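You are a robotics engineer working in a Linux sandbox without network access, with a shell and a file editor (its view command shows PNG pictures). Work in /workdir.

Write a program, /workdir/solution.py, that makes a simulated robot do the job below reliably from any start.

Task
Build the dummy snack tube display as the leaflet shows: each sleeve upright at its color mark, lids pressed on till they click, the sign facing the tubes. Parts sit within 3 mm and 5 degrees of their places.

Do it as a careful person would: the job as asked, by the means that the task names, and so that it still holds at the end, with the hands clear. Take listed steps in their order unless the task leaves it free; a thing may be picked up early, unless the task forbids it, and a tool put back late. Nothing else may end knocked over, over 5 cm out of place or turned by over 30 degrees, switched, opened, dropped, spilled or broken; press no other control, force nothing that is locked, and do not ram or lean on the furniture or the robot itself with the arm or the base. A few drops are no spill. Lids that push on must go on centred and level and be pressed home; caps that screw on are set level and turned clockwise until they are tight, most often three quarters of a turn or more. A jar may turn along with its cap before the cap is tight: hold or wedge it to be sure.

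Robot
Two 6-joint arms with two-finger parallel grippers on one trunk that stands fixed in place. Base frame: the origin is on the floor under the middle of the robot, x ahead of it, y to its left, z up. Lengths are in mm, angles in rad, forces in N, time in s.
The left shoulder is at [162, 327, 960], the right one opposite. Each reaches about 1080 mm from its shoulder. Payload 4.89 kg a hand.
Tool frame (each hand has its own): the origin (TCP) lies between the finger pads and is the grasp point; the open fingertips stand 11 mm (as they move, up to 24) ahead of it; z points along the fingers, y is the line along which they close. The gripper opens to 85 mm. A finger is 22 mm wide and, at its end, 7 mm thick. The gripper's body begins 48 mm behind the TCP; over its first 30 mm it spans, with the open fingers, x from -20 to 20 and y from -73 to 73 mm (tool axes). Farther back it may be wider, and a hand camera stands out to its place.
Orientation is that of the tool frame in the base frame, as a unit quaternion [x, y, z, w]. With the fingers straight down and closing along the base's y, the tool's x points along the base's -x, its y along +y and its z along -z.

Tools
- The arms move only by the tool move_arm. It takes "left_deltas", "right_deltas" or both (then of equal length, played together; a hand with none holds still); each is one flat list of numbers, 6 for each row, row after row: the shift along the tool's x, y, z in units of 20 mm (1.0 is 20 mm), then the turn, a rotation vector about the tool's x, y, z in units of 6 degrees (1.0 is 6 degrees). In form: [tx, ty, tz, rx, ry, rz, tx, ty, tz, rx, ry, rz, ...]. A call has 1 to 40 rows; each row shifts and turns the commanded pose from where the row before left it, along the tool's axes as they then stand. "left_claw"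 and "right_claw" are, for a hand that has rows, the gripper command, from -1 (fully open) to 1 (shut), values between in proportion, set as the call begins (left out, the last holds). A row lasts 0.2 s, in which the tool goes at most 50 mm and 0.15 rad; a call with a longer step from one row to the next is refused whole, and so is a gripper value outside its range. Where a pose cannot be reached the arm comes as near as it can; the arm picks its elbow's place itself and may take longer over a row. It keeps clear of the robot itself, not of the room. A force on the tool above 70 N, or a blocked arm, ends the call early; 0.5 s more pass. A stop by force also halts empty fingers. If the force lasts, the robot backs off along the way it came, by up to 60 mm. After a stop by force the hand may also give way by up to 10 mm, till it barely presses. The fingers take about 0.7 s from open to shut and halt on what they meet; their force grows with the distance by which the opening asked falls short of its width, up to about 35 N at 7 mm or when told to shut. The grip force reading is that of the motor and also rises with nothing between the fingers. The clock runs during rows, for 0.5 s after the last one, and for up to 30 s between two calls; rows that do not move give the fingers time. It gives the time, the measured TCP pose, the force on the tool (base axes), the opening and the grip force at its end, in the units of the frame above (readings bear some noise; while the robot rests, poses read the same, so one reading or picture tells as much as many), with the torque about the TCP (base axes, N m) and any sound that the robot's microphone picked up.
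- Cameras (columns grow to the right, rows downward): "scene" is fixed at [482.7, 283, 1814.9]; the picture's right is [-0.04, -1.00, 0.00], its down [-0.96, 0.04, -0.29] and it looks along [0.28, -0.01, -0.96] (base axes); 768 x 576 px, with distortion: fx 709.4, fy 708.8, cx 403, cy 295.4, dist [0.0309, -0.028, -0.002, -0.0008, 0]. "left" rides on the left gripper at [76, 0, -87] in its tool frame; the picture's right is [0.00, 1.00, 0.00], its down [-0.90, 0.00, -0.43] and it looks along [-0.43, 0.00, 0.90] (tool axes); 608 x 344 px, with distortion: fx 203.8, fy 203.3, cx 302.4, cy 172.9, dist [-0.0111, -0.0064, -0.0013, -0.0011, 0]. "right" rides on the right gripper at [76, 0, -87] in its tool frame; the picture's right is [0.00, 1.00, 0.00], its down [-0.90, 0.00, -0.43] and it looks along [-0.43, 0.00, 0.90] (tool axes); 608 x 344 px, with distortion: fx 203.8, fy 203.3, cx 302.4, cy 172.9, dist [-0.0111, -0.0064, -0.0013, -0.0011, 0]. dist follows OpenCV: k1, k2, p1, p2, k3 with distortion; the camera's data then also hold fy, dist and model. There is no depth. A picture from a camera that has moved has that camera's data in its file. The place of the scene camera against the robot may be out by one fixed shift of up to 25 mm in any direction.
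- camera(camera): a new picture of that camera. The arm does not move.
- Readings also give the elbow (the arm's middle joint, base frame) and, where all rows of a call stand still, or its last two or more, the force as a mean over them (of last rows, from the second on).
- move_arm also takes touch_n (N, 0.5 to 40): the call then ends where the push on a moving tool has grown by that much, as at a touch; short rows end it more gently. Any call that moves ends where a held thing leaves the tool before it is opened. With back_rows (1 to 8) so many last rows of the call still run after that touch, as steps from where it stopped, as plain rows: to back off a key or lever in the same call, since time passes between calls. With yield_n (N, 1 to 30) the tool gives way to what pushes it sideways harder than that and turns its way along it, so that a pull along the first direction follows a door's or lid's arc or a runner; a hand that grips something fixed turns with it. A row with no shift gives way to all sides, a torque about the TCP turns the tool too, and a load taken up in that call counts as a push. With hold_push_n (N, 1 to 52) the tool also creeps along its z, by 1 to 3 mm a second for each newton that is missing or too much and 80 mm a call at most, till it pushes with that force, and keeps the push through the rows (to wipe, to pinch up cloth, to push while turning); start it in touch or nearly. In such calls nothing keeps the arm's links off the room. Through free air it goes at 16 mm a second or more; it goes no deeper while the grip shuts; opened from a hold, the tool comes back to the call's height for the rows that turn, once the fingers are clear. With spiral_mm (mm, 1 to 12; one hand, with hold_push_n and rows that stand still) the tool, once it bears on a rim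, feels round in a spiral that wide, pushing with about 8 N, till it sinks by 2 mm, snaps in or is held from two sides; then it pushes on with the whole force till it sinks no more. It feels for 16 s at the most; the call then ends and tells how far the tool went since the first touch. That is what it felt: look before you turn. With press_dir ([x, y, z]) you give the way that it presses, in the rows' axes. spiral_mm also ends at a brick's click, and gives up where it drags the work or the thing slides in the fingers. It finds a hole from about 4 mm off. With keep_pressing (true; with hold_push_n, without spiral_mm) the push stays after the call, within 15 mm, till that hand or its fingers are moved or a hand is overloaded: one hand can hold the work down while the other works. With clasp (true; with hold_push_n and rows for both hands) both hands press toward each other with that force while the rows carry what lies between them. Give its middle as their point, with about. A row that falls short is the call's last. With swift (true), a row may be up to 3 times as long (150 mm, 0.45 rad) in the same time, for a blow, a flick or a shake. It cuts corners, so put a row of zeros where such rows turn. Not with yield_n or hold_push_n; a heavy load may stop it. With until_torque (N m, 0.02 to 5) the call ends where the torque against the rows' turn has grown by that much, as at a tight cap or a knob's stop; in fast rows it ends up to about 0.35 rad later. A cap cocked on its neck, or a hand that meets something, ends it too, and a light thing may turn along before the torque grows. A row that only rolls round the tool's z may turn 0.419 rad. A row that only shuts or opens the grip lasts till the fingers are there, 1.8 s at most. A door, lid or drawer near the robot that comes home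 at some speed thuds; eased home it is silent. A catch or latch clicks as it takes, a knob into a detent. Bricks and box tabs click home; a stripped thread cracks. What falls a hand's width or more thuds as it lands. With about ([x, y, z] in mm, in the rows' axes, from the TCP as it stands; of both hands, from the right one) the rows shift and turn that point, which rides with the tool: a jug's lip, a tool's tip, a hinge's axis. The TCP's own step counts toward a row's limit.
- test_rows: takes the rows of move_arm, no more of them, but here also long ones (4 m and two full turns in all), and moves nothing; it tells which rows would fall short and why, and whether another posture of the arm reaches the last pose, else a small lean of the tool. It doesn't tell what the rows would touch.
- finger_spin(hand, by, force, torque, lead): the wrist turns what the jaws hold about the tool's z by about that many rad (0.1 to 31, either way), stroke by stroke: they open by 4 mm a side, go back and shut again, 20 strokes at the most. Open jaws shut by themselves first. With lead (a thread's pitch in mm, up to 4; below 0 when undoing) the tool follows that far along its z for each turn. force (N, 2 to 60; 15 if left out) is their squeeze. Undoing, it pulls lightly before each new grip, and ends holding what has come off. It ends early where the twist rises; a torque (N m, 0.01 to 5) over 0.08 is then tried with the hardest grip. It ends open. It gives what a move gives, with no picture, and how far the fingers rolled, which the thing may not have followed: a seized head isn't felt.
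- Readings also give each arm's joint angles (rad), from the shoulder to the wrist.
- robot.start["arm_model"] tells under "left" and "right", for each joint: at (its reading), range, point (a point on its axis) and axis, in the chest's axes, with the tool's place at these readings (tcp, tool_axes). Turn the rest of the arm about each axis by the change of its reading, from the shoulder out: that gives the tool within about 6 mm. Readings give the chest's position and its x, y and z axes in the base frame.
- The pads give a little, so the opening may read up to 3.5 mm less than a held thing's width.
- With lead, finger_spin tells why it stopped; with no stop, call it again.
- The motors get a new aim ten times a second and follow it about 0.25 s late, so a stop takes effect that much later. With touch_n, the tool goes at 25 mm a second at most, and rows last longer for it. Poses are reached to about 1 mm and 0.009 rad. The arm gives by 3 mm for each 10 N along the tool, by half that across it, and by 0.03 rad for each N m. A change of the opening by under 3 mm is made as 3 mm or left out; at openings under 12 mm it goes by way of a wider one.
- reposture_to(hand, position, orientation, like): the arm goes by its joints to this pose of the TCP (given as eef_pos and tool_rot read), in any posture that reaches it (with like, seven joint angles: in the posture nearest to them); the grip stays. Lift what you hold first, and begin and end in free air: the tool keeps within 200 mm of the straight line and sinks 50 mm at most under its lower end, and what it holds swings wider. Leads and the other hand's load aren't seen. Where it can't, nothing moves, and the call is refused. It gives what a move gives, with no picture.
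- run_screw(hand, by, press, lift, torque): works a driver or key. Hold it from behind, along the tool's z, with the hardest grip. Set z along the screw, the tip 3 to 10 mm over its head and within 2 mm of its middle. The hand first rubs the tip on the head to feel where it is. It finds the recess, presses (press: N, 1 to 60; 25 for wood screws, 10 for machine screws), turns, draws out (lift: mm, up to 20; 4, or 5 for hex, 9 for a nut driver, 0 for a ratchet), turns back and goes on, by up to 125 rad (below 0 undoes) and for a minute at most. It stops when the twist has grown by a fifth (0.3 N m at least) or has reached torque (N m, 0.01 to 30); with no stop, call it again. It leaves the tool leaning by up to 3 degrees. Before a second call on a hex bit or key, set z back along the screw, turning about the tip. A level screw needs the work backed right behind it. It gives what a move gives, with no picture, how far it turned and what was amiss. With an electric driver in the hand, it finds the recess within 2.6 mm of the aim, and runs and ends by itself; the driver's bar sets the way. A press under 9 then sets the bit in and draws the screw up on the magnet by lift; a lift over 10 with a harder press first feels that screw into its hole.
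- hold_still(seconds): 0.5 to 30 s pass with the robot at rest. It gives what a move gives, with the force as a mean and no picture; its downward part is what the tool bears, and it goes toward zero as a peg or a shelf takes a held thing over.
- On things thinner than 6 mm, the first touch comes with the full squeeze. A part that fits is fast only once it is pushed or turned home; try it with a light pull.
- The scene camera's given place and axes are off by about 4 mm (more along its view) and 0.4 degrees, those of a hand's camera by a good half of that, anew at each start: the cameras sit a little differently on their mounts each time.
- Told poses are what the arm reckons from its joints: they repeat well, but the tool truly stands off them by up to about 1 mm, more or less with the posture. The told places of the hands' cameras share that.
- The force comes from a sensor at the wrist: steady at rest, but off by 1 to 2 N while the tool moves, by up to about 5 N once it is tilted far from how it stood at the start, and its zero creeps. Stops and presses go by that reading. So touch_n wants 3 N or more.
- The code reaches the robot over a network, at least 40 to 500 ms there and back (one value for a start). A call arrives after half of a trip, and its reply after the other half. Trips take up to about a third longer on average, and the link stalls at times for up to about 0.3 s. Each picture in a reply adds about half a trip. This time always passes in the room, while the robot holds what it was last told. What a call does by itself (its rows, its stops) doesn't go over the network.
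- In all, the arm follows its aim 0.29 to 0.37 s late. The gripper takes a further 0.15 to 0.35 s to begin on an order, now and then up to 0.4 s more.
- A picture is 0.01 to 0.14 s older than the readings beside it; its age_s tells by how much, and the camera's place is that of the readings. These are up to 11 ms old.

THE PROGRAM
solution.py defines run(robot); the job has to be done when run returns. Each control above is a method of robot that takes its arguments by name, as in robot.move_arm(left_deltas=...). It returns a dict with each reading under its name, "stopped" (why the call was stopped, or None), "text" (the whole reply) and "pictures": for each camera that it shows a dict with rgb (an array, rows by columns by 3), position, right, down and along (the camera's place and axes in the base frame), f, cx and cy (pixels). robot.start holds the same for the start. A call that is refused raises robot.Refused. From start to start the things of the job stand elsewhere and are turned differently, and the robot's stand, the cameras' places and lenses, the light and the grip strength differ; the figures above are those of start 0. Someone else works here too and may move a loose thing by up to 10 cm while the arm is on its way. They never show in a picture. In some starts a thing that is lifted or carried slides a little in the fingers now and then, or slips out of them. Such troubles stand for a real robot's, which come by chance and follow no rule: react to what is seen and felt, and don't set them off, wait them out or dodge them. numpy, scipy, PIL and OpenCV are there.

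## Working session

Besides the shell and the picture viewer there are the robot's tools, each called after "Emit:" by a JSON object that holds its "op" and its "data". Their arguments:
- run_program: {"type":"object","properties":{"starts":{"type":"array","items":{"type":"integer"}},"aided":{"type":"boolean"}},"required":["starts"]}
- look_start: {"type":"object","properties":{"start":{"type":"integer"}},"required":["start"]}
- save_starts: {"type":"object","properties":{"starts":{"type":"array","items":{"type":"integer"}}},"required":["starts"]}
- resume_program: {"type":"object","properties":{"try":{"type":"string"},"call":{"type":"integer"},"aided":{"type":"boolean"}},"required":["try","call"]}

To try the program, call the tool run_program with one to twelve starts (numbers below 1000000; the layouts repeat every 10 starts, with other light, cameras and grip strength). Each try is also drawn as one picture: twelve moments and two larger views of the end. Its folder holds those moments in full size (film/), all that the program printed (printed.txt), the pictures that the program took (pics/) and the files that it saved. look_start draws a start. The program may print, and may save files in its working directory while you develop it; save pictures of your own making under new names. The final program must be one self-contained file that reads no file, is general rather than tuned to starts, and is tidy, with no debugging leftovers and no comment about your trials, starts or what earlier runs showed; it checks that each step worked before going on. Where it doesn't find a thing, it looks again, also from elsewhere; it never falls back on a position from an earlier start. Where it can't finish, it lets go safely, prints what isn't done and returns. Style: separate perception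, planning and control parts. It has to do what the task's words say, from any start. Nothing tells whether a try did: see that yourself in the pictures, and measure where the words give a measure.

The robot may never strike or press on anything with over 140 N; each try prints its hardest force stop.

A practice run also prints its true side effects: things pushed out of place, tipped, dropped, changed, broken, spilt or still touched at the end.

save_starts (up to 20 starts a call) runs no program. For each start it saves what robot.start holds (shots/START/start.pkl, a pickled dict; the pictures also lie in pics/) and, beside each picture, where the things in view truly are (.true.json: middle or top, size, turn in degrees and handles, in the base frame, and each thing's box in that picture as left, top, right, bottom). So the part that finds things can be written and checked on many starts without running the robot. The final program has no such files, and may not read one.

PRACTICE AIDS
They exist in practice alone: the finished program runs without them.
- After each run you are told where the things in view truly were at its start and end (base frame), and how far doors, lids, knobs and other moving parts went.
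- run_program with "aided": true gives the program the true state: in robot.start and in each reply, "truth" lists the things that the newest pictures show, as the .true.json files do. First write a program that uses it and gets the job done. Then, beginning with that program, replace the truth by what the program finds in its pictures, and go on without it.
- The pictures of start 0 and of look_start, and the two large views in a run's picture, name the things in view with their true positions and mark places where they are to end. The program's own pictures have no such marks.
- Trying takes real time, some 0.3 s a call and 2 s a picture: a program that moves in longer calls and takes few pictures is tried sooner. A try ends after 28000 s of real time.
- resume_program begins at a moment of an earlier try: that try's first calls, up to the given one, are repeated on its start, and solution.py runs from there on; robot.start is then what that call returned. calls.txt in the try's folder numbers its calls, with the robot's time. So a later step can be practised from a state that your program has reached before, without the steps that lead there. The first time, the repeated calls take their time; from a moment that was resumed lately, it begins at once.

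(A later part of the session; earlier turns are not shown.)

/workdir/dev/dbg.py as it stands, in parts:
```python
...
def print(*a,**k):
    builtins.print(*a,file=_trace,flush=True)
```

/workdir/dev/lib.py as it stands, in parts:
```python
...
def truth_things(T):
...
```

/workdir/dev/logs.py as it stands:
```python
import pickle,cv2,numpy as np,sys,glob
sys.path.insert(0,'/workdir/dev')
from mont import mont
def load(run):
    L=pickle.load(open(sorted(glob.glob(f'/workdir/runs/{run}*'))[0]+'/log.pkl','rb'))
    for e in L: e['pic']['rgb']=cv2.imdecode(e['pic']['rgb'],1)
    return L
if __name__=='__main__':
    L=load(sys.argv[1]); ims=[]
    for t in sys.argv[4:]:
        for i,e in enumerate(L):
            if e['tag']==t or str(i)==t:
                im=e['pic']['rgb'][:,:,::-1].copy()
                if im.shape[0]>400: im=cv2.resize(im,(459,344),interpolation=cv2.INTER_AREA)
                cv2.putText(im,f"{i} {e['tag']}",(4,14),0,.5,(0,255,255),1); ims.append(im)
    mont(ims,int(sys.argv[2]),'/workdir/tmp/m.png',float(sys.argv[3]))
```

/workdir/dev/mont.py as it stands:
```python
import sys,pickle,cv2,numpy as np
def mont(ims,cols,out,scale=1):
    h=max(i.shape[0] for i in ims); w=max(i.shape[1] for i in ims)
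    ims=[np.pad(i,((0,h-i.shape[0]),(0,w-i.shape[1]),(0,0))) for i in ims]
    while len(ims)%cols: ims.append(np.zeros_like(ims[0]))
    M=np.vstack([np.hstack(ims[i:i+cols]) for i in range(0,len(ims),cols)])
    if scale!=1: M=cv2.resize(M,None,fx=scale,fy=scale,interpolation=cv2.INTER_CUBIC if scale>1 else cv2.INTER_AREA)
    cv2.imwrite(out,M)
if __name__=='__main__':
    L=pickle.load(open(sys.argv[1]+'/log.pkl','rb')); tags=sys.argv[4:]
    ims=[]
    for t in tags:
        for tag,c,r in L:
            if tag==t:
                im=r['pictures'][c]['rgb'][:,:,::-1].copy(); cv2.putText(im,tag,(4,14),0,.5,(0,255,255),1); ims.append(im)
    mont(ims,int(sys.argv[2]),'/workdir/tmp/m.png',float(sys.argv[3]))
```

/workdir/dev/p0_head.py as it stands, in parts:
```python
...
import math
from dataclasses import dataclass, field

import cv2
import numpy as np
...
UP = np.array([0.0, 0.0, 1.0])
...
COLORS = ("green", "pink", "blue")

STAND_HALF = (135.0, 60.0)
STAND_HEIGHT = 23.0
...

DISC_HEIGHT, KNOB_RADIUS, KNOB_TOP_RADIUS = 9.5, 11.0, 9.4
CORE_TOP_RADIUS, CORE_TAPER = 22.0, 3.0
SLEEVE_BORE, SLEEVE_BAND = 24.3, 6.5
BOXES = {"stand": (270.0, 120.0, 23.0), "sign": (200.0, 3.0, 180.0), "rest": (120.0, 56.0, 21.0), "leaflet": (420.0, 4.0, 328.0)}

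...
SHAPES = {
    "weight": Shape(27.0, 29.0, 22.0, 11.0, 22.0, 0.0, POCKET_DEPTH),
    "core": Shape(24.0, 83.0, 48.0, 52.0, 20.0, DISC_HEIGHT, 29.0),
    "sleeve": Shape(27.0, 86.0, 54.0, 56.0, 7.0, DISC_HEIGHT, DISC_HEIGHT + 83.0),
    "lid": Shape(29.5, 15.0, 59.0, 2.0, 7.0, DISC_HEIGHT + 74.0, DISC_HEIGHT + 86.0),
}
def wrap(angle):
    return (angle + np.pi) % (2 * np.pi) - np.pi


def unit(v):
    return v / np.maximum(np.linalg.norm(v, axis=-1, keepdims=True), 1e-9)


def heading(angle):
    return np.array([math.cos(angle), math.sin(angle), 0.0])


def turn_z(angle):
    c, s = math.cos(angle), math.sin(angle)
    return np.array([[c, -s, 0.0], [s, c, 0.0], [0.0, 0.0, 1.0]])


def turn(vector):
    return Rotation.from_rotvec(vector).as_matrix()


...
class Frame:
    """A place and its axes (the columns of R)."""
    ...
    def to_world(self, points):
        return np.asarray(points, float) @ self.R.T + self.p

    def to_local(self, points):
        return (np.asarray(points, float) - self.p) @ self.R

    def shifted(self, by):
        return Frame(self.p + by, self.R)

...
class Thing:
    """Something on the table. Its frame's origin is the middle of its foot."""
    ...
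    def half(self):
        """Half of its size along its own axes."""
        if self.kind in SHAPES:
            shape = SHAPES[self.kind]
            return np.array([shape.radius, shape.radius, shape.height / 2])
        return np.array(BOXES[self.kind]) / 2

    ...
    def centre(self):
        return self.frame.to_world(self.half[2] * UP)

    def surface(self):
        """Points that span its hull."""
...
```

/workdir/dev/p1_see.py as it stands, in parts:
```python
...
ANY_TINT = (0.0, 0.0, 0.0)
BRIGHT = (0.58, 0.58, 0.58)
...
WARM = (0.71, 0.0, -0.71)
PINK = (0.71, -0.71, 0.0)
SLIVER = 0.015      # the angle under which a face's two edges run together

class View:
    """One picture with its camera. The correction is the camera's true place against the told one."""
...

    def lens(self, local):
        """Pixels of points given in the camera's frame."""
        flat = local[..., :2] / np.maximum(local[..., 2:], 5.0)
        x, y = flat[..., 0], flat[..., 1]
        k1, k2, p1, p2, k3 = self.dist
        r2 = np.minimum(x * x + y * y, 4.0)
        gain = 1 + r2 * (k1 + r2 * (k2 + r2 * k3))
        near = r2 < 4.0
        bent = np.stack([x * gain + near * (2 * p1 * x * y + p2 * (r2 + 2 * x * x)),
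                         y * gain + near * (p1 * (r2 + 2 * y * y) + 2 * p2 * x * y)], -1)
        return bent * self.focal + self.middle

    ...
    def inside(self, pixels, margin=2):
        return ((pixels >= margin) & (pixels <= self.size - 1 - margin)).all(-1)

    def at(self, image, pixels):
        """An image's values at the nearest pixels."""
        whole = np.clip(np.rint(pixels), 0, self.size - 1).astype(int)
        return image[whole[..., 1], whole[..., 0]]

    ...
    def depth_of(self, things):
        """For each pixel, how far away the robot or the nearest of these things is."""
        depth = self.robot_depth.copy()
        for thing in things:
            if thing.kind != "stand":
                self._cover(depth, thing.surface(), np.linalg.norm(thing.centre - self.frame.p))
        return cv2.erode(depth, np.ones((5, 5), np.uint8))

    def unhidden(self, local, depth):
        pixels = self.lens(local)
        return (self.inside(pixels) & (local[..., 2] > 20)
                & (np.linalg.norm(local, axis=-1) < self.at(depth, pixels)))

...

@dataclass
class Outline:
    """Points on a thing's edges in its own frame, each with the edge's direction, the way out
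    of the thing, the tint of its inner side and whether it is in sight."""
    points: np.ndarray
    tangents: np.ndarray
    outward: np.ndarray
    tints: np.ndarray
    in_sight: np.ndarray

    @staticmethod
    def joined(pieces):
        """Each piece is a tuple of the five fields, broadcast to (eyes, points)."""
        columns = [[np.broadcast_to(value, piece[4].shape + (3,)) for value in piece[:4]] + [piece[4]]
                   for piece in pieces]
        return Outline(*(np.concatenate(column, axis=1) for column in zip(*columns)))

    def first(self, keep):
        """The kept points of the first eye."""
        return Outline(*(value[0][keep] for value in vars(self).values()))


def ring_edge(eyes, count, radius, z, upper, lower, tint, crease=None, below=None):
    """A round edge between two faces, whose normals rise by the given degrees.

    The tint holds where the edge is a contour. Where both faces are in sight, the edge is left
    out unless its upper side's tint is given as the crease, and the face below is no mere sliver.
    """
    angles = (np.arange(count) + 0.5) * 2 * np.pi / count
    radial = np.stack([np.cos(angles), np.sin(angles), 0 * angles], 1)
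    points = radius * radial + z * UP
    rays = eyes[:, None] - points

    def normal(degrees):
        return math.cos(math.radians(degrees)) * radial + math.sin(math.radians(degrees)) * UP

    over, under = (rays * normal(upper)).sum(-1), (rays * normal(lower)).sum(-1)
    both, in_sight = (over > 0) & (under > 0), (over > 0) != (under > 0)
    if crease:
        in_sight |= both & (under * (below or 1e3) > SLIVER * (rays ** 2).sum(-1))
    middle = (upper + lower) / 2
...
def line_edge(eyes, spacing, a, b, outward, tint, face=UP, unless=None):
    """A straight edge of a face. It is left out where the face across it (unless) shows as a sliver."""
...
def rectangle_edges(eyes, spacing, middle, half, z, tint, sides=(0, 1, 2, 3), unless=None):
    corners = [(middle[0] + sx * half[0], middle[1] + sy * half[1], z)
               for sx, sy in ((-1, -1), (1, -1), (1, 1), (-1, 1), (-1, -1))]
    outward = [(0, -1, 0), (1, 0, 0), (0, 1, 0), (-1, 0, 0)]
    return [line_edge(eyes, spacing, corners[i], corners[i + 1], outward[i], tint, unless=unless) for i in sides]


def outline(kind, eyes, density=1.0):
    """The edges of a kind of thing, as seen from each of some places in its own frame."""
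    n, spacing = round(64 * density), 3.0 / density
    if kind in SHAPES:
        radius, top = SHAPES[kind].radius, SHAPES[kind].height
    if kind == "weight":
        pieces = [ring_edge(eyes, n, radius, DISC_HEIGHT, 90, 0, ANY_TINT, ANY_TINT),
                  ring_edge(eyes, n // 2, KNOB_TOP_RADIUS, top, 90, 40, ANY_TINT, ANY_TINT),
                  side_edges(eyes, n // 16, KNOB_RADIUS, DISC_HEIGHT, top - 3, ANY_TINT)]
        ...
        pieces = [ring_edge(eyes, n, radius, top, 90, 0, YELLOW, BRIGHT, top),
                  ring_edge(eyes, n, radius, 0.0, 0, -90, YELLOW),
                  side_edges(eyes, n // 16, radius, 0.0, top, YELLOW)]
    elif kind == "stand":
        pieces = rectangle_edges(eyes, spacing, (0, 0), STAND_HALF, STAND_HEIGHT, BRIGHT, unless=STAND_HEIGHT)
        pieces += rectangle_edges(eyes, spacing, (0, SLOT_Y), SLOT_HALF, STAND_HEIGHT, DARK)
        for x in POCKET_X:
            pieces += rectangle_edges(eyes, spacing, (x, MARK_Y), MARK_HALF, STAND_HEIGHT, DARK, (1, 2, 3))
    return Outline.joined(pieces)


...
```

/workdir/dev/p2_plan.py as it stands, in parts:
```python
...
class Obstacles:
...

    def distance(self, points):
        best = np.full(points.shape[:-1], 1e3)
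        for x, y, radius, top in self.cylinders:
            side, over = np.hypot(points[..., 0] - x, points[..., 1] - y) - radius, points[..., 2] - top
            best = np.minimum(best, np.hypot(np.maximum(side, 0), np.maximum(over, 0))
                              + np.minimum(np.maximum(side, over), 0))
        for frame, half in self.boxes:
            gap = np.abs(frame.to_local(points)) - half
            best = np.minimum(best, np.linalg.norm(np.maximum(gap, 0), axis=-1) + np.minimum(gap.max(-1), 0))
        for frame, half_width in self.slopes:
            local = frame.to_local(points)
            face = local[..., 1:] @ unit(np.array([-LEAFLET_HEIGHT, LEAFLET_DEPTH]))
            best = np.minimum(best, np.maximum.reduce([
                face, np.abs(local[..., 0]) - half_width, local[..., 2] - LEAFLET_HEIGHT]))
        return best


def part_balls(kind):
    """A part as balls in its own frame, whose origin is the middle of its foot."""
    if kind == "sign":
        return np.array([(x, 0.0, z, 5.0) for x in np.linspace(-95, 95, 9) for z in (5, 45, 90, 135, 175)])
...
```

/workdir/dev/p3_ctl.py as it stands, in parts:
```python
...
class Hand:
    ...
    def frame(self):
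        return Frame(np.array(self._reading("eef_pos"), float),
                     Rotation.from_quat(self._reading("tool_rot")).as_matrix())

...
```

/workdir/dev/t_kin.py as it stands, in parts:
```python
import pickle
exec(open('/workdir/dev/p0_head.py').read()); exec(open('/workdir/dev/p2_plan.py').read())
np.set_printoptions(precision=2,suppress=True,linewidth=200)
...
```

```bash
cd /workdir; python - <<'E'
s=open('/workdir/dev/p0_head.py').read()
a=s.index('STAND_HALF ='); b=s.index('DISC_HEIGHT,')
s=s[:a]+'''# The stand's x runs along it and its y from the marks to the slot. The sign is printed on its -y face.
BOXES = {"stand": (270.0, 120.0, 23.0), "sign": (200.0, 3.0, 180.0), "rest": (120.0, 56.0, 21.0),
         "leaflet": (420.0, 4.0, 297.0)}
STAND_HALF, STAND_HEIGHT = (135.0, 60.0), 23.0
POCKET_X, POCKET_Y, POCKET_DEPTH = (-87.0, 0.0, 87.0), -14.0, 5.0
MARK_HALF, MARK_Y = (26.0, 6.5), -53.5
SLOT_HALF, SLOT_Y, SLOT_DEPTH = (101.0, 1.9), 46.05, 17.0
SIGN_HALF, SIGN_HEIGHT = 100.0, 180.0
REST_HALF, REST_HEIGHT, REST_FLOOR = (60.0, 28.0), 21.0, 5.0
LEAFLET_LEAN = math.radians(30)

'''+s[b:]
import re
s=re.sub(r'BOXES = \{"stand": \(270.0, 120.0, 23.0\), "sign": \(200.0, 3.0, 180.0\), "rest": \(120.0, 56.0, 21.0\), "leaflet".*\n','',s)
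s=s.replace('PIXEL','').replace('SLEEVE_BAND = 24.3, 6.5\n','SLEEVE_BAND = 24.3, 6.5\n')
s=s.replace('from dataclasses import dataclass, field\n','from dataclasses import dataclass, field\nfrom functools import cached_property\n')
s+='''
    def distance(self, points):
        """How far points lie outside of it."""
        local = self.frame.to_local(points)
        if self.kind not in SHAPES:
            gaps = [np.abs(local - self.half[2] * UP) - self.half]
        else:
            across, pieces = np.hypot(local[..., 0], local[..., 1]), [(self.half[0], self.half[2])]
            if self.kind == "weight":
                pieces = [(self.half[0], DISC_HEIGHT / 2), (KNOB_RADIUS, self.half[2])]
            gaps = [np.stack([across - radius, np.abs(local[..., 2] - half) - half], -1) for radius, half in pieces]
        return np.minimum.reduce([np.linalg.norm(np.maximum(gap, 0), axis=-1) + np.minimum(gap.max(-1), 0)
                                  for gap in gaps])


def resting(kind, place, yaw=0.0, tilt=0.0):
    """The frame of a thing that rests with its middle over a place, its top tilted toward its +y."""
    thing = Thing(kind, Frame(np.zeros(3), turn_z(yaw) @ turn([-tilt, 0, 0])))
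    return thing.frame.shifted(place - np.r_[thing.centre[:2], thing.surface()[:, 2].min()])
'''
open('/workdir/dev/p0_head.py','w').write(s)

s=open('/workdir/dev/p1_see.py').read()
s=s.replace('''    def lens(self, local):''','''    @cached_property
    def colors(self):
        """For each name of a colour, the pixels that have it."""
        hue, saturation, value = cv2.split(cv2.cvtColor(self.rgb / 255, cv2.COLOR_RGB2HSV))
        grey = saturation < 0.3
        dull = value[grey & (value > 0.1) & (value < 0.62) & np.isinf(self.robot_depth)]
        table = np.median(dull) if dull.size else 0.4
        found = {name: (hue > low) & (hue < high) & (saturation > least) & (value > 0.12)
                 for name, (low, high, least) in HUES.items()}
        found["pale"] = grey & (value > 1.05 * table)
        found["white"] = grey & (value > 1.5 * table)
        found["table"] = grey & ~found["white"]
        found["tube"] = np.logical_or.reduce([found[name] for name in COLORS + ("wood",)] + [value < 0.5 * table])
        found["print"] = found["pink"] | found["yellow"] | found["wood"]
        found["no wood"] = ~found["wood"] | found["yellow"]
        return found

    @cached_property
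    def grain(self):
        """How clearly the picture changes along one direction, as the cosine and sine of twice its angle."""
        dx, dy = (cv2.Sobel(self.rgb, cv2.CV_32F, *order) / 8 for order in ((1, 0), (0, 1)))
        xx, yy, xy = (cv2.GaussianBlur(product.sum(-1), (0, 0), 0.8) for product in (dx * dx, dy * dy, dx * dy))
        return np.stack([xx - yy, 2 * xy], -1) / (xx + yy + 10.0 ** 2)[..., None]

    def lens(self, local):''',1)
s=s.replace('SLIVER =','''HUES = {"yellow": (42, 72, 0.18), "wood": (16, 54, 0.24), "green": (85, 170, 0.3), "pink": (300, 358, 0.3),
        "blue": (198, 245, 0.35)}     # from, to (degrees) and the least saturation
SLIVER =''',1)
s=s.replace('''    return Outline.joined(pieces)
''','''    elif kind == "leaflet":
        pieces = face_edges(eyes, 3 * spacing, kind, -1, BRIGHT)
    elif kind == "sign":
        pieces = face_edges(eyes, spacing, kind, -1, PINK) + face_edges(eyes, spacing, kind, 1, ANY_TINT)
    elif kind == "rest":
        pieces = rectangle_edges(eyes, spacing, (0, 0), REST_HALF, REST_HEIGHT, WARM)
        pieces = [piece[:4] + (piece[4] & (piece[0][:, 1] * eyes[:, 1:2] > -3000),) for piece in pieces]
        for side in (-1, 1):
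            pieces += [(piece[0] + REST_FLOOR * UP,) + piece[1:4] + (piece[4] | (np.abs(unit(eyes)[:, 1:2]) < 0.1),)
                       for piece in face_edges(eyes, 2 * spacing, "sign", side, ANY_TINT)[1:]]
    return Outline.joined(pieces)
''',1)
s=s.replace('''def outline(kind''','''def face_edges(eyes, spacing, kind, side, tint):
    """The edges of a card's front (side -1) or back, the bottom one first."""
    width, thickness, height = BOXES[kind]
    corners = [(x * width / 2, side * thickness / 2, z * height) for x, z in ((-1, 0), (1, 0), (1, 1), (-1, 1), (-1, 0))]
    outward = [(0, 0, -1), (1, 0, 0), (0, 0, 1), (-1, 0, 0)]
    return [line_edge(eyes, spacing, a, b, out, tint, (0, side, 0)) for a, b, out in zip(corners, corners[1:], outward)]


def outline(kind''',1)
s+='''

def grid(*axes):
    return np.stack(np.meshgrid(*axes, indexing="ij"), -1).reshape(-1, len(axes)).astype(float)


def probes(kind):
    """Where a thing shows which colour: groups of (points in its frame, colour, the way they face)."""
    if kind == "stand":
        return [(grid((-128, -44, 44, 128), (-38, 0, 32), [STAND_HEIGHT]), "white", None),
                (np.r_[grid((-152, 152), (-40, 0, 40), [12]), grid((-110, -40, 40, 110), (-77, 77), [12])], "table", None)]
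    if kind == "leaflet":
        return [(np.r_[grid(np.linspace(-198, 198, 9), [0], [12]), grid((-200, 200), [0], (60, 110, 160, 210))], "white", None),
                (np.r_[grid(np.linspace(-198, 198, 9), [-10], [-12]), grid((-224, 224), [0], (10, 40))], "table", None)]
    if kind == "rest":
        return [(grid((-52, -18, 18, 52), (-19, 19), [REST_HEIGHT]), "print", None),
                (np.r_[grid((-74, 74), (-20, 20), [12]), grid((-45, 0, 45), (-44, 44), [12])], "no wood", None),
                (grid((-88, 0, 88), [0], (35, 100, 170)), "print", (0, -1, 0))]
    radius, top = SHAPES[kind].radius, SHAPES[kind].height
    ring = 0.7 * radius * np.array([heading(angle) for angle in np.arange(6) * np.pi / 3])
    if kind == "weight":
        return [(ring + DISC_HEIGHT * UP, "pale", None)]
    points = np.r_[ring + (top - 3) * UP, ring + 0.4 * top * UP]
    return [(points, {"core": "wood", "sleeve": "tube", "lid": "yellow"}[kind], None)]


def color_scores(view, kind, places, axes, depth):
    """For each place, how well the picture's colours suit a thing that stands there with these axes."""
    scores = np.ones(len(places))
    for points, color, facing in probes(kind):
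        local = view.frame.to_local(places[:, None] + points @ axes.T)
        seen = view.unhidden(local, depth)
        share = ((view.at(view.colors[color], view.lens(local)) & seen).sum(1)
                 / np.maximum(seen.sum(1), 0.6 * len(points)))
        if facing:
            square = np.clip(5 * (unit(view.frame.p - places) @ (axes @ facing)) - 0.5, 0, 1)
            share = square * share + (1 - square) * 0.8
        scores *= share
    return scores


def edge_scores(view, kind, places, axes, depth):
    """The same for the directions of the picture's edges. Also gives the share of the outline in sight."""
    scores, shares = [], []
    for some in np.array_split(places, len(places) // 1500 + 1):
        edges = outline(kind, (view.frame.p - some) @ axes, 0.4)
        local = view.frame.to_local(some[:, None] + edges.points @ axes.T)
        pixels = view.lens(local)
        x, y = np.moveaxis(unit(view.lens(local + 0.3 * edges.tangents @ (axes.T @ view.frame.R)) - pixels), -1, 0)
        seen = edges.in_sight & view.unhidden(local, depth)
        grain = view.at(view.grain, pixels)
        agreement = ((y * y - x * x) * grain[..., 0] - 2 * x * y * grain[..., 1]) * seen
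        count = np.maximum(edges.in_sight.sum(1), 1)
        scores.append(agreement.sum(1) / np.maximum(seen.sum(1), 0.6 * count))
        shares.append(seen.sum(1) / count)
    return np.concatenate(scores), np.concatenate(shares)


def find(view, kind, ground, depth, tilt=0.0, count=4):
    """The likeliest frames of a kind of thing that rests on some of the ground's points, with their scores."""
    is_round = kind in SHAPES
    step = {"leaflet": 0.04, "stand": 0.07, "rest": 0.1}.get(kind, 0.17)
    yaws = [0.0] if is_round and abs(math.sin(tilt)) < 0.1 else np.arange(0, 2 * np.pi, step)
    points, color, _ = probes(kind)[0]
    level = resting(kind, np.zeros(3), 0.0, tilt).to_world(points)[:, 2].mean()
    if not is_round:
        level = Thing(kind, resting(kind, np.zeros(3), 0.0, tilt)).centre[2] if kind == "leaflet" else level
    pixels = view.pixels(ground + level * UP)
    nearby = cv2.blur(view.colors[color].astype(np.float32), (15, 15))
    ground = ground[view.inside(pixels, -20) & (view.at(nearby, pixels) > 0.25)]
    tries = []
    for yaw in yaws:
        origin = resting(kind, np.zeros(3), yaw, tilt)
        colors = color_scores(view, kind, ground + origin.p, origin.R, depth)
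        tries.append(np.c_[colors, ground, np.full(len(ground), yaw)][colors > 0.35])
    tries = np.vstack(tries)
    if is_round:
        for yaw in yaws:
            origin, rows = resting(kind, np.zeros(3), yaw, tilt), tries[:, 4] == yaw
            if rows.any():
                tries[rows, 0] *= edge_scores(view, kind, tries[rows, 1:4] + origin.p, origin.R, depth)[0]
    found = []
    while len(tries) and len(found) < count:
        best = tries[tries[:, 0].argmax()]
        tries = tries[np.linalg.norm(tries[:, 1:3] - best[1:3], axis=1) > (30 if is_round else 70)]
        found.append(climb(view, kind, best[1:4], best[4], tilt, depth, len(yaws) > 1 and step))
    return sorted(found, key=lambda pair: -pair[0])


def climb(view, kind, place, yaw, tilt, depth, yaw_step):
    """Betters a rough place and yaw on ever finer grids. Returns (score, frame)."""
    turns = (0, np.pi) if kind in ("stand", "rest") else (0,)
    for size in (4.0, 2.0, 1.0) if kind not in SHAPES else (1.5, 0.7):
        places, tries = place + grid(*[np.arange(-3, 4) * size] * 2, [0]), []
        for angle in yaw + np.add.outer(turns, np.arange(-3, 4) * yaw_step * size / 8 if yaw_step else [0]).ravel():
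            origin = resting(kind, np.zeros(3), angle, tilt)
            scores = (edge_scores(view, kind, places + origin.p, origin.R, depth)[0]
                      * np.sqrt(color_scores(view, kind, places + origin.p, origin.R, depth)))
            tries.append((scores.max(), scores.argmax(), angle))
        score, index, yaw = max(tries)
        place = places[index]
    return score, resting(kind, place, yaw, tilt)
'''
open('/workdir/dev/p1_see.py','w').write(s)
E
cat > dev/t_find.py <<'E'
exec(open('/workdir/dev/lib.py').read())
import time
def ground(step):
    g=grid(np.arange(300,1300,step),np.arange(-1200,1200,step),[740]); return g[np.minimum(np.hypot(g[:,0]-60,g[:,1]-420),np.hypot(g[:,0]-60,g[:,1]+420))<1200]
ims=[]
for s in map(int,sys.argv[1:]):
    st=pickle.load(open(f'/workdir/shots/{s}/start.pkl','rb')); v=View(st['pictures']['scene']); T=truth_things(json.load(open(f'/workdir/shots/{s}/pics/000_scene.true.json'))['things'])
    known=[]; line=f'{s}: '; t0=time.time(); im=v.rgb[:,:,::-1].astype(np.uint8).copy(); shift=np.zeros(3)
    for kind,step,tilt in (('stand',8,0),('leaflet',12,LEAFLET_LEAN),('rest',8,0),('lid',4,0),('sleeve',4,0),('core',4,0),('weight',4,0)):
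        F=find(v,kind,ground(step),v.depth_of(known),tilt,4 if kind not in SHAPES else 6); line+=f' | {kind[:3]} '
        for i,(sc,f) in enumerate(F[:2 if kind not in SHAPES else 5]):
            tt=[t for t in T if t.kind==(kind if kind!='rest' else 'sign')]
            if kind=='stand' and i==0: shift=f.p-tt[0].frame.p
            d=min([np.linalg.norm((t.frame.p+shift-f.p)[:2]) for t in tt],default=0)
            ang=np.degrees(wrap(f.yaw-tt[0].frame.yaw)) if kind in('stand','rest') and tt else 0
            line+=f"{sc*100:.0f}{'' if d<22 else 'x'}{'' if abs(ang)<3 or d>22 else f'({ang:.0f})'} "
            if i<(1 if kind not in SHAPES else 3):
                th=Thing(kind,f); cv2.polylines(im,[cv2.convexHull(v.pixels(th.surface()).astype(np.int32))],True,(0,0,255))
                if kind in('leaflet',): known.append(th)
                if kind=='rest': known.append(Thing('sign',f.shifted(5*UP))); cv2.polylines(im,[cv2.convexHull(v.pixels(known[-1].surface()).astype(np.int32))],True,(0,255,0))
    print(line,f'{time.time()-t0:.1f}s'); ims.append(im)
mont(ims[:6],3,'/workdir/tmp/m.png',.8)
E
python dev/t_find.py $(seq 0 19)
```

```text
0:  | sta 95 51x  | lea 94 47  | res 79 33x  | lid 95 93 93 32x 25x  | sle 89 88 87 60x 60x  | cor 88 85 81 63x 59x  | wei 89 86 83 43x 43x  10.0s
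1:  | sta 95 45x  | lea 98 38  | res 14x 3x  | lid 96 95 95 39x 28x  | sle 92 87 87 74x 72x  | cor 88 86 83 74x 65x  | wei 85 84 79 23x 20x  12.6s
2:  | sta 96 34x  | lea 93 42  | res 23x 17x  | lid 97 97 96 37x 32x  | sle 90 87 83 77x 76x  | cor 87 81 81 69x 66x  | wei 82 78 77 50x 44x  13.3s
3:  | sta 95 26x  | lea 95 41  | res 23x 15x  | lid 92 92 89 24x 24x  | sle 88 87 84 69x 64x  | cor 81 78 77 63x 57x  | wei 83 83 82 45x 43x  10.9s
4:  | sta 96 46x  | lea 97 15  | res 24x 14x  | lid 96 96 95 24x 23x  | sle 89 86 86 73x 72x  | cor 89 86 85 61x 61x  | wei 88 82 82 43x 43x  8.5s
5:  | sta 95 50x  | lea 97 41  | res 16x 15x  | lid 93 91 28x 25x 22x  | sle 90 90 88 72x 72x  | cor 86 80 80 65x 63x  | wei 87 85 81 44x 41x  7.5s
6:  | sta 94 51x  | lea 97 32  | res 15x 14x  | lid 96 95 95 44x 44x  | sle 90 90 88 80x 79x  | cor 85 85 83 68x 65x  | wei 71 70 70 49x 39x  10.9s
7:  | sta 96 36x  | lea 98 40  | res 32x 31x  | lid 95 94 93 55x 49x  | sle 94 92 92 78x 71x  | cor 93 90 89 73x 70x  | wei 85 75 40x 31x 28x  12.4s
8:  | sta 95 32x  | lea 95 43  | res 11x 10x  | lid 96 96 42 28x 28x  | sle 91 90 89 70x 70x  | cor 85 81 80 73x 66x  | wei 85 77 76 48x 22x  10.6s
9:  | sta 95 47x  | lea 97 38  | res 31x 26x  | lid 95 93 90 31x 26x  | sle 90 87 86 65x 63x  | cor 88 84 82 67x 61x  | wei 86 85 83 42x 40x  8.8s
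10:  | sta 96 34x  | lea 96 38  | res 26x 15x  | lid 96 96 94 36x 32x  | sle 84x 84 81 69x 68x  | cor 86 83 80 65x 58x  | wei 85 78 76 36x 35x  10.7s
11:  | sta 95 40x  | lea 91 40  | res 26x 17x  | lid 95 95 94 36x 26x  | sle 87 87 82 77x 72x  | cor 79 76 74 60x 54x  | wei 91 86 84 51x 50x  7.2s
12:  | sta 94 48x  | lea 91 44  | res 20x 1x  | lid 97 96 96 27x 26x  | sle 93x 86 85 81 80x  | cor 89x 88 83 80 67x  | wei 81 78 77 32x 30x  10.9s
13:  | sta 96 15x  | lea 96 45  | res 25x 13x  | lid 95 94 92 42x 28x  | sle 92 88 85 72x 71x  | cor 84 82 81 70x 67x  | wei 80 78 78 34x 29x  11.2s
14:  | sta 96 37x  | lea 82 43  | res 76 13x  | lid 84 84 83 47 28x  | sle 86 85 81 53x 52x  | cor 74 73 72 50x 49x  | wei 85 77 66 48x 45x  15.2s
15:  | sta 95 39x  | lea 98 42  | res 24x 19x  | lid 95 95 93 26x 23x  | sle 89 89 86 77x 75x  | cor 83 81 81 54x 53x  | wei 91 86 86 44x 40x  5.7s
16:  | sta 95 52x  | lea 98 44  | res 17x 10x  | lid 94 93 92 50x 32x  | sle 90 89 88 73x 72x  | cor 84 83 81 66x 66x  | wei 81 78 74 45x 30x  8.6s
17:  | sta 95 33x  | lea 97 51  | res 8x 6x  | lid 95 38x 28x 25x 25x  | sle 90 86 85 81x 80x  | cor 86 83 82 70x 65x  | wei 90 77 73 34x 32x  11.4s
18:  | sta 96 31x  | lea 96 37  | res 2x 1x  | lid 95 95 92 31x 30x  | sle 89 87 87 71x 66x  | cor 84 79 78 61x 61x  | wei 86 86 84 48x 48x  7.8s
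19:  | sta 93 51x  | lea 97 44  | res 17x 16x  | lid 94 92 90 34x 30x  | sle 91 89 88 66x 65x  | cor 87 86 82 71x 61x  | wei 85 85 82 32x 27x  7.2s
```

```bash
cd /workdir; python - <<'E'
s=open('/workdir/dev/p1_see.py').read()
a=s.index('def probes(kind)'); b=s.index('def edge_scores')
s=s[:a]+'''@dataclass
class Probe:
    """Points of a thing, in its own frame, that show a colour, if they are seen from their side."""
    points: np.ndarray
    color: str
    facing: tuple = (0, 0, 0)
    least_cosine: float = -1.0


def probes(kind):
    if kind == "stand":
        around = np.r_[grid((-152, 152), (-40, 0, 40), [12]), grid((-110, -40, 40, 110), (-77, 77), [12])]
        return [Probe(grid((-128, -44, 44, 128), (-38, 0, 32), [STAND_HEIGHT]), "white"), Probe(around, "table")]
    if kind == "leaflet":
        row = np.linspace(-198, 198, 9)
        return [Probe(np.r_[grid(row, [0], [12]), grid((-200, 200), [0], (60, 110, 160, 210))], "white"),
                Probe(np.r_[grid(row, [-10], [-12]), grid((-224, 224), [0], (10, 40))], "table")]
    if kind == "rest":
        around = np.r_[grid((-74, 74), (-20, 20), [12]), grid((-45, 0, 45), (-44, 44), [12])]
        halves = [Probe(grid((-52, -18, 18, 52), [18 * side], [REST_HEIGHT]), "wood", (0, side, 0), -0.03)
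                  for side in (-1, 1)]
        return halves + [Probe(around, "no wood"),
                         Probe(grid((-88, 0, 88), [0], (35, 100, 170)), "print", (0, -1, 0), 0.15),
                         Probe(grid((-88, 0, 88), [0], (35, 100, 170)), "grey", (0, 1, 0), 0.15)]
    radius, top = SHAPES[kind].radius, SHAPES[kind].height
    ring = 0.7 * radius * np.array([heading(angle) for angle in np.arange(6) * np.pi / 3])
    if kind == "weight":
        return [Probe(ring + DISC_HEIGHT * UP, "pale")]
    color = {"core": "lit wood", "sleeve": "tube", "lid": "yellow"}[kind]
    return [Probe(np.r_[ring + (top - 3) * UP, ring + 0.4 * top * UP], color)]


def color_scores(view, kind, places, axes, depth):
    """For each place, how well the picture's colours suit a thing that stands there with these axes."""
    scores = np.ones(len(places))
    for probe in probes(kind):
        local = view.frame.to_local(places[:, None] + probe.points @ axes.T)
        seen = view.unhidden(local, depth)
        share = ((view.at(view.colors[probe.color], view.lens(local)) & seen).sum(1)
                 / np.maximum(seen.sum(1), 0.6 * len(probe.points)))
        scores *= np.where(unit(view.frame.p - places) @ (axes @ probe.facing) > probe.least_cosine, share, 1.0)
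    return scores


'''+s[b:]
a=s.index('        found["pale"]'); b=s.index('        return found\n')
s=s[:a]+'''        wood, white = found["wood"], grey & (value > 1.5 * table)
        bore = (wood & (value < 1.6 * table)) | (value < 0.5 * table)
        found.update({"grey": grey, "pale": grey & (value > 1.05 * table), "white": white, "table": grey & ~white,
                      "lit wood": wood & (value > table), "no wood": ~wood | found["yellow"],
                      "tube": np.logical_or.reduce([found[name] for name in COLORS] + [bore]),
                      "print": found["pink"] | found["yellow"] | wood})
'''+s[b:]
a=s.index('    points, color, _ = probes(kind)[0]'); b=s.index('    tries = []\n    for yaw in yaws')
s=s[:a]+'''    pixels = view.pixels(ground + Thing(kind, resting(kind, np.zeros(3), 0.0, tilt)).centre)
    nearby = cv2.blur(view.colors[probes(kind)[0].color].astype(np.float32), (21, 21))
    ground = ground[view.inside(pixels, -20) & (view.at(nearby, pixels) > 0.1)]
'''+s[b:]
open('/workdir/dev/p1_see.py','w').write(s)
E
python dev/t_find.py 6 16 7 17 8 12 1 2 3 4 5 9 14 18
```

```text
6:  | sta 94 51x  | lea 97 32  | res 31(8) 15x  | lid 96 95 95 44x 44x  | sle 90 90 88 37x 37x  | cor 85 85 83 38x 36x  | wei 71 70 70 51x 49x  10.1s
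16:  | sta 95 52x  | lea 98 44  | res 3x 3x  | lid 94 93 92 50x 32x  | sle 90 89 88 37x 31x  | cor 84 83 81 22x 14x  | wei 81 78 74 45x 30x  13.5s
7:  | sta 96 36x  | lea 98 40  | res 3x 3x  | lid 95 94 93 55x 49x  | sle 94 92 92 46x 33x  | cor 93 90 89 33x 29x  | wei 85 75 40x 31x 28x  16.8s
17:  | sta 95 33x  | lea 97 51  | res 23x 21x  | lid 95 25x 25x 25x 22x  | sle 90 86 85 34x 33x  | cor 86 83 82 28x 27x  | wei 90 77 73 34x 32x  17.1s
8:  | sta 95 32x  | lea 95 43  | res 17x 3x  | lid 96 96 42 28x 28x  | sle 90 90 89 31x 27x  | cor 85 81 80 39x 38x  | wei 85 77 76 45x 22x  15.0s
12:  | sta 94 48x  | lea 91 44  | res 1x 1x  | lid 97 96 96 27x 26x  | sle 86 85 81 33x 33x  | cor 89x 88 83 80 43x  | wei 81 78 77 32x 30x  13.2s
1:  | sta 95 45x  | lea 98 38  | res 3x 3x  | lid 96 95 95 39x 28x  | sle 92 89 86 28x 24x  | cor 88 86 83 41x 22x  | wei 85 84 79 48x 23x  12.0s
2:  | sta 96 34x  | lea 93 42  | res 8x 4x  | lid 97 97 96 37x 32x  | sle 90 87 83 39x 37x  | cor 87 81 81 58x 33x  | wei 82 78 77 50x 44x  12.9s
3:  | sta 95 26x  | lea 95 41  | res 19x 18x  | lid 92 92 89 26x 24x  | sle 87 85 84 28x 27x  | cor 81 78 71 31x 28x  | wei 83 83 82 45x 43x  9.5s
4:  | sta 96 46x  | lea 97 15  | res 79 12x  | lid 96 96 95 24x 23x  | sle 89 86 86 33x 24x  | cor 89 86 85 31x 25  | wei 88 82 82 43x 43x  8.6s
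5:  | sta 95 50x  | lea 97 41  | res 24x 19x  | lid 93 91 39 28x 25x  | sle 90 90 90 53x 32x  | cor 86 80 49 44x 25x  | wei 87 85 81 44x 41x  9.4s
9:  | sta 95 47x  | lea 97 38  | res 11x 2x  | lid 95 93 90 31x 26x  | sle 90 86 84 34x 29x  | cor 88 84 82 46x 41x  | wei 86 85 83 42x 40x  13.0s
14:  | sta 96 37x  | lea 82 43  | res 31x 25x  | lid 84 84 83 47 28x  | sle 86 85 79 39x 37x  | cor 74 72 70 36x 34x  | wei 85 77 66 48x 45x  19.4s
18:  | sta 96 31x  | lea 96 37  | res 10x 10x  | lid 95 95 92 31x 27x  | sle 89 87 87 35x 27x  | cor 84 79 78 45x 34x  | wei 86 86 84 48x 48x  10.0s
```

View /workdir/tmp/m.png

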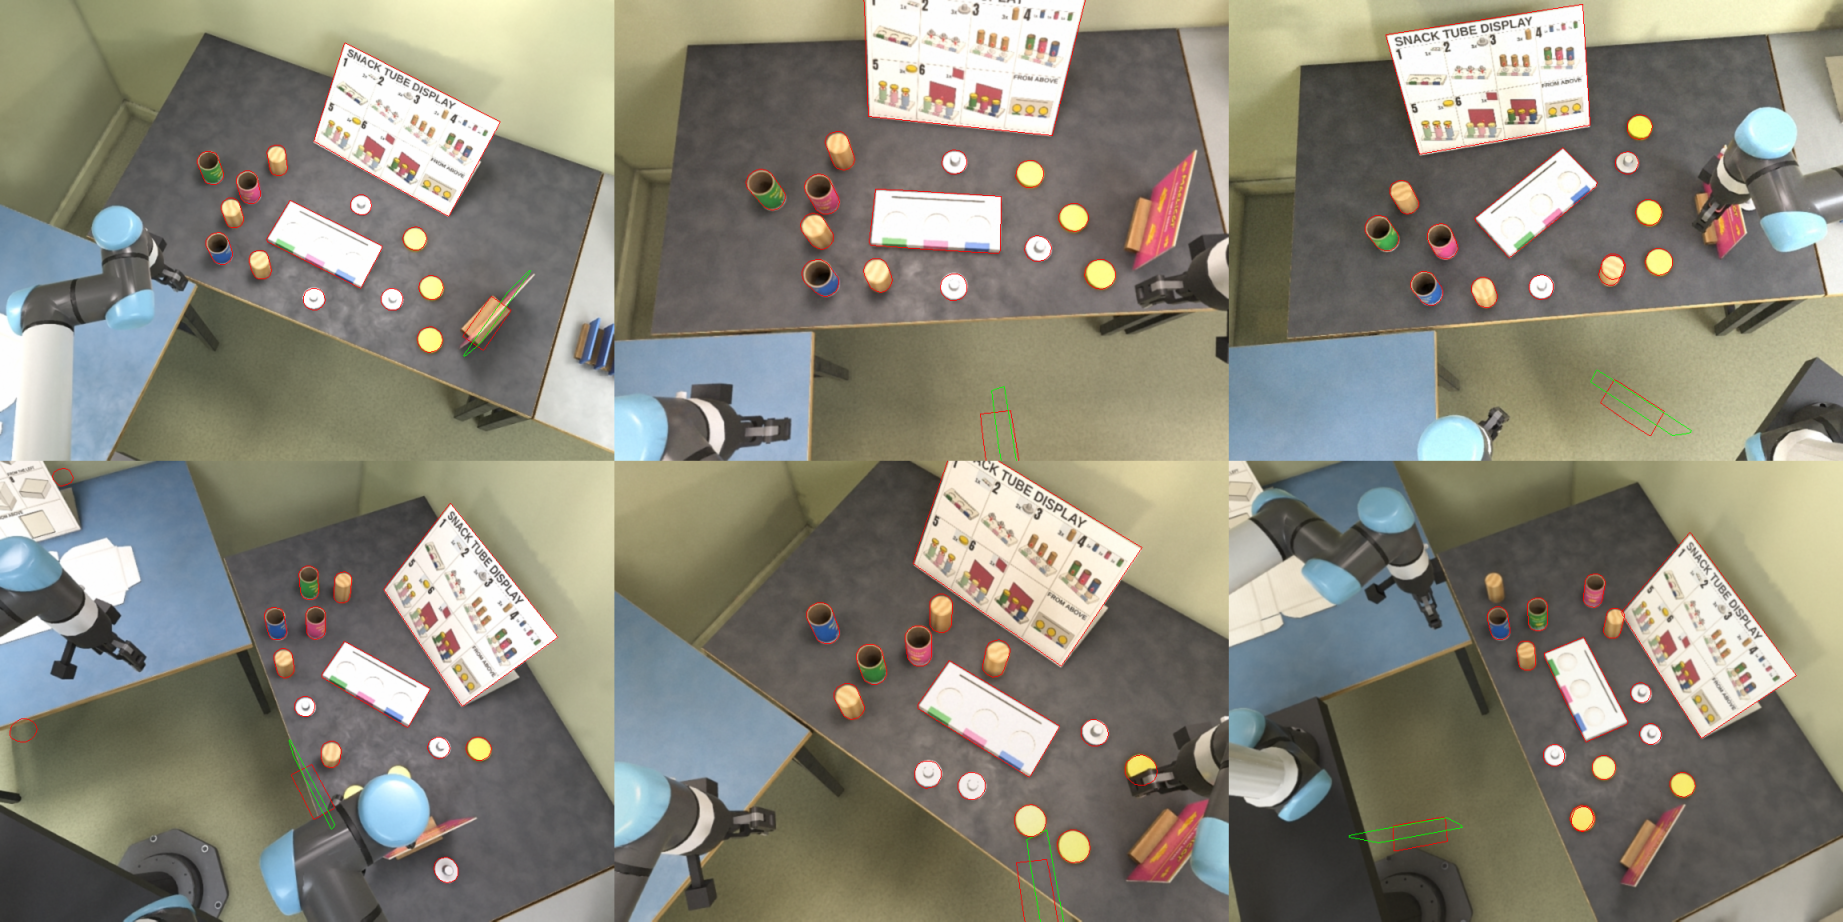

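```bash
cd /workdir; python - <<'E'
s=open('/workdir/dev/p1_see.py').read()
s=s.replace('''        wood, white = found["wood"], grey & (value > 1.5 * table)
''','''        glaring = value > 0.92
        found["wood"] &= (hue < 42) | (glaring & (saturation < 0.5))
        found["yellow"] &= (saturation > 0.5) | (value > 0.75)
        wood, white = found["wood"], grey & (value > 1.5 * table)
''').replace('"no wood": ~wood | found["yellow"]','"no wood": ~wood')
open('/workdir/dev/p1_see.py','w').write(s)
E
python dev/t_find.py 6 16 7 17 8 12 1 2 3 4 5 9 14 18 0 10 11 13 15 19
```

```text
6:  | sta 94 51x  | lea 97 32  | res 31(8) 17x  | lid 96 95 95 44x 44x  | sle 90 90 88 37x 37x  | cor 85 85 83 38x 36x  | wei 71 70 70 51x 49x  9.1s
16:  | sta 95 52x  | lea 98 44  | res 24x 20x  | lid 94 93 92 50x 28x  | sle 90 89 88 31x 31x  | cor 84 83 81 22x 19x  | wei 81 78 74 45x 30x  8.7s
7:  | sta 96 36x  | lea 98 40  | res 21x 15x  | lid 95 94 93 55x 49x  | sle 94 92 92 46x 43  | cor 93 90 89 29x 27x  | wei 85 75 40x 31x 28x  12.7s
17:  | sta 95 33x  | lea 97 51  | res 22x 21x  | lid 95 25 24 4x 4  | sle 90 85 85 33x 29x  | cor 86 83 82 22x 21x  | wei 90 77 73 34x 32x  13.8s
8:  | sta 95 32x  | lea 95 43  | res 19x 12x  | lid 96 96 42 15x 13x  | sle 90 90 89 31x 30x  | cor 85 81 80 39x 33x  | wei 85 77 76 48x 23x  9.9s
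12:  | sta 94 48x  | lea 91 44  | res 76(-179) 22x  | lid 97 96 96 4x 3  | sle 86 85 81 33x 33x  | cor 88 83 80 27x 26x  | wei 81 78 77 32x 30x  8.5s
1:  | sta 95 45x  | lea 98 38  | res 19x 9x  | lid 96 95 95 33x 5x  | sle 92 89 86 28x 22x  | cor 88 86 72 30x 22x  | wei 85 84 79 23x 20x  7.6s
2:  | sta 96 34x  | lea 93 42  | res 75 28x  | lid 97 97 96 8 2x  | sle 90 87 83 39x 37x  | cor 87 81 81 33x 32  | wei 82 78 77 50x 44x  10.3s
3:  | sta 95 26x  | lea 95 41  | res 70 19x  | lid 92 92 89 6x 4  | sle 87 85 84 28x 24x  | cor 81 78 77 28x 27x  | wei 83 83 82 45x 43x  7.6s
4:  | sta 96 46x  | lea 97 15  | res 79 12x  | lid 96 96 95 12 4  | sle 89 86 86 33x 21x  | cor 89 86 85 31x 25  | wei 88 82 82 43x 43x  7.5s
5:  | sta 95 50x  | lea 97 41  | res 21x 19x  | lid 93 91 35 6x 1x  | sle 90 90 90 53x 32x  | cor 86 80 49 25x 20x  | wei 87 85 81 44x 41x  8.2s
9:  | sta 95 47x  | lea 97 38  | res 24x 16x  | lid 95 93 90 9x 6x  | sle 90 86 84 34x 28x  | cor 88 84 82 26x 25x  | wei 86 85 83 42x 40x  8.7s
14:  | sta 96 37x  | lea 82 43  | res 35x 23x  | lid 84 84 83 46 25x  | sle 86 85 79 39x 37x  | cor 74 70 69 22x 21x  | wei 85 77 66 48x 45x  17.7s
18:  | sta 96 31x  | lea 96 37  | res 25x 24x  | lid 95 95 92 9x 0x  | sle 89 87 87 32x 27x  | cor 84 78 57 34x 30x  | wei 86 86 84 48x 48x  8.8s
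0:  | sta 95 51x  | lea 94 47  | res 13x 13x  | lid 95 93 93 5 4x  | sle 89 88 87 30x 27x  | cor 88 85 81 24x 21x  | wei 89 86 83 43x 43x  8.2s
10:  | sta 96 34x  | lea 96 38  | res 81 15x  | lid 96 96 94 4 3x  | sle 84 81 75 32x 30x  | cor 86 83 80 23x 20x  | wei 85 78 76 36x 35x  6.4s
11:  | sta 95 40x  | lea 91 40  | res 66 27x  | lid 95 95 94 5 3x  | sle 87 87 82 34x 32x  | cor 79 76 74 29x 18x  | wei 91 86 84 51x 50x  6.6s
13:  | sta 96 15x  | lea 96 45  | res 30x 16x  | lid 95 94 92 23x 5  | sle 92 88 85 37x 36x  | cor 84 82 78 29x 20x  | wei 80 78 78 34x 29x  8.4s
15:  | sta 95 39x  | lea 98 42  | res 76 22x  | lid 95 95 93 6 3x  | sle 89 89 86 31x 30x  | cor 83 81 81 24x 22x  | wei 91 86 86 44x 40x  6.0s
19:  | sta 93 51x  | lea 97 44  | res 18x 15x  | lid 94 92 90 29x 9x  | sle 91 89 88 35x 33x  | cor 87 86 82 24x 20x  | wei 85 85 82 32x 27x  7.4s
```

```bash
cd /workdir; python - <<'E'
s=open('/workdir/dev/p1_see.py').read()
a=s.index('    tries = []\n    for yaw in yaws'); b=s.index('    found = []\n')
s=s[:a]+'''    tries = []
    for yaw in yaws:
        origin = resting(kind, np.zeros(3), yaw, tilt)
        colors = color_scores(view, kind, ground + origin.p, origin.R, depth)
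        likely = colors > 0.35
        edges = edge_scores(view, kind, ground[likely] + origin.p, origin.R, depth)[0]
        tries.append(np.c_[colors[likely] * (0.2 + edges), ground[likely], np.full(len(edges), yaw)])
    tries = np.vstack(tries)
'''+s[b:]
open('/workdir/dev/p1_see.py','w').write(s)
s=open('/workdir/dev/t_find.py').read()
s=s.replace("('rest',8,0),('lid',4,0),('sleeve',4,0),('core',4,0),('weight',4,0)):","('rest',7,0),('lid',4,0),('sleeve',4,0),('core',4,0),('weight',4,0))[:NK]:").replace("ims=[]\n","ims=[]\nimport os; NK=int(os.environ.get('NK',7))\n")
open('/workdir/dev/t_find.py','w').write(s)
E
NK=3 python dev/t_find.py 6 16 7 17 8 12 1 2 3 4 5 9 14 18 0 10 11 13 15 19
```

```text
6:  | sta 94 52x  | lea 97 50  | res 77 27x  10.8s
16:  | sta 95 52x  | lea 98 43  | res 68 20x  10.4s
7:  | sta 96 38x  | lea 98 40  | res 36(-175) 22x  16.2s
17:  | sta 95 42x  | lea 97 51  | res 31x 30x  14.2s
8:  | sta 95 34x  | lea 95 51  | res 46 39x  10.5s
12:  | sta 94 49x  | lea 91 44  | res 75(-179) 22x  9.9s
1:  | sta 95 48x  | lea 98 40  | res 82 26x  8.8s
2:  | sta 96 47x  | lea 93 41  | res 75 28x  11.6s
3:  | sta 95 38x  | lea 95 41  | res 70 29x  8.9s
4:  | sta 96 46x  | lea 97 39  | res 79 29x  8.9s
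5:  | sta 95 52x  | lea 97 38  | res 23x 22x  11.0s
9:  | sta 95 47x  | lea 97 42  | res 70 27x  12.4s
14:  | sta 96 44x  | lea 82 45  | res 76 38x  21.8s
18:  | sta 96 40x  | lea 96 42  | res 24x 22x  11.9s
0:  | sta 95 54x  | lea 94 47  | res 79 24x  10.6s
10:  | sta 96 36x  | lea 96 46  | res 81 25x  7.7s
11:  | sta 95 38x  | lea 91 42  | res 66 33x  8.2s
13:  | sta 96 33x  | lea 96 46  | res 77 30x  13.4s
15:  | sta 95 38x  | lea 98 42  | res 76 23x  8.5s
19:  | sta 93 54x  | lea 97 44  | res 73 36x  10.5s
```

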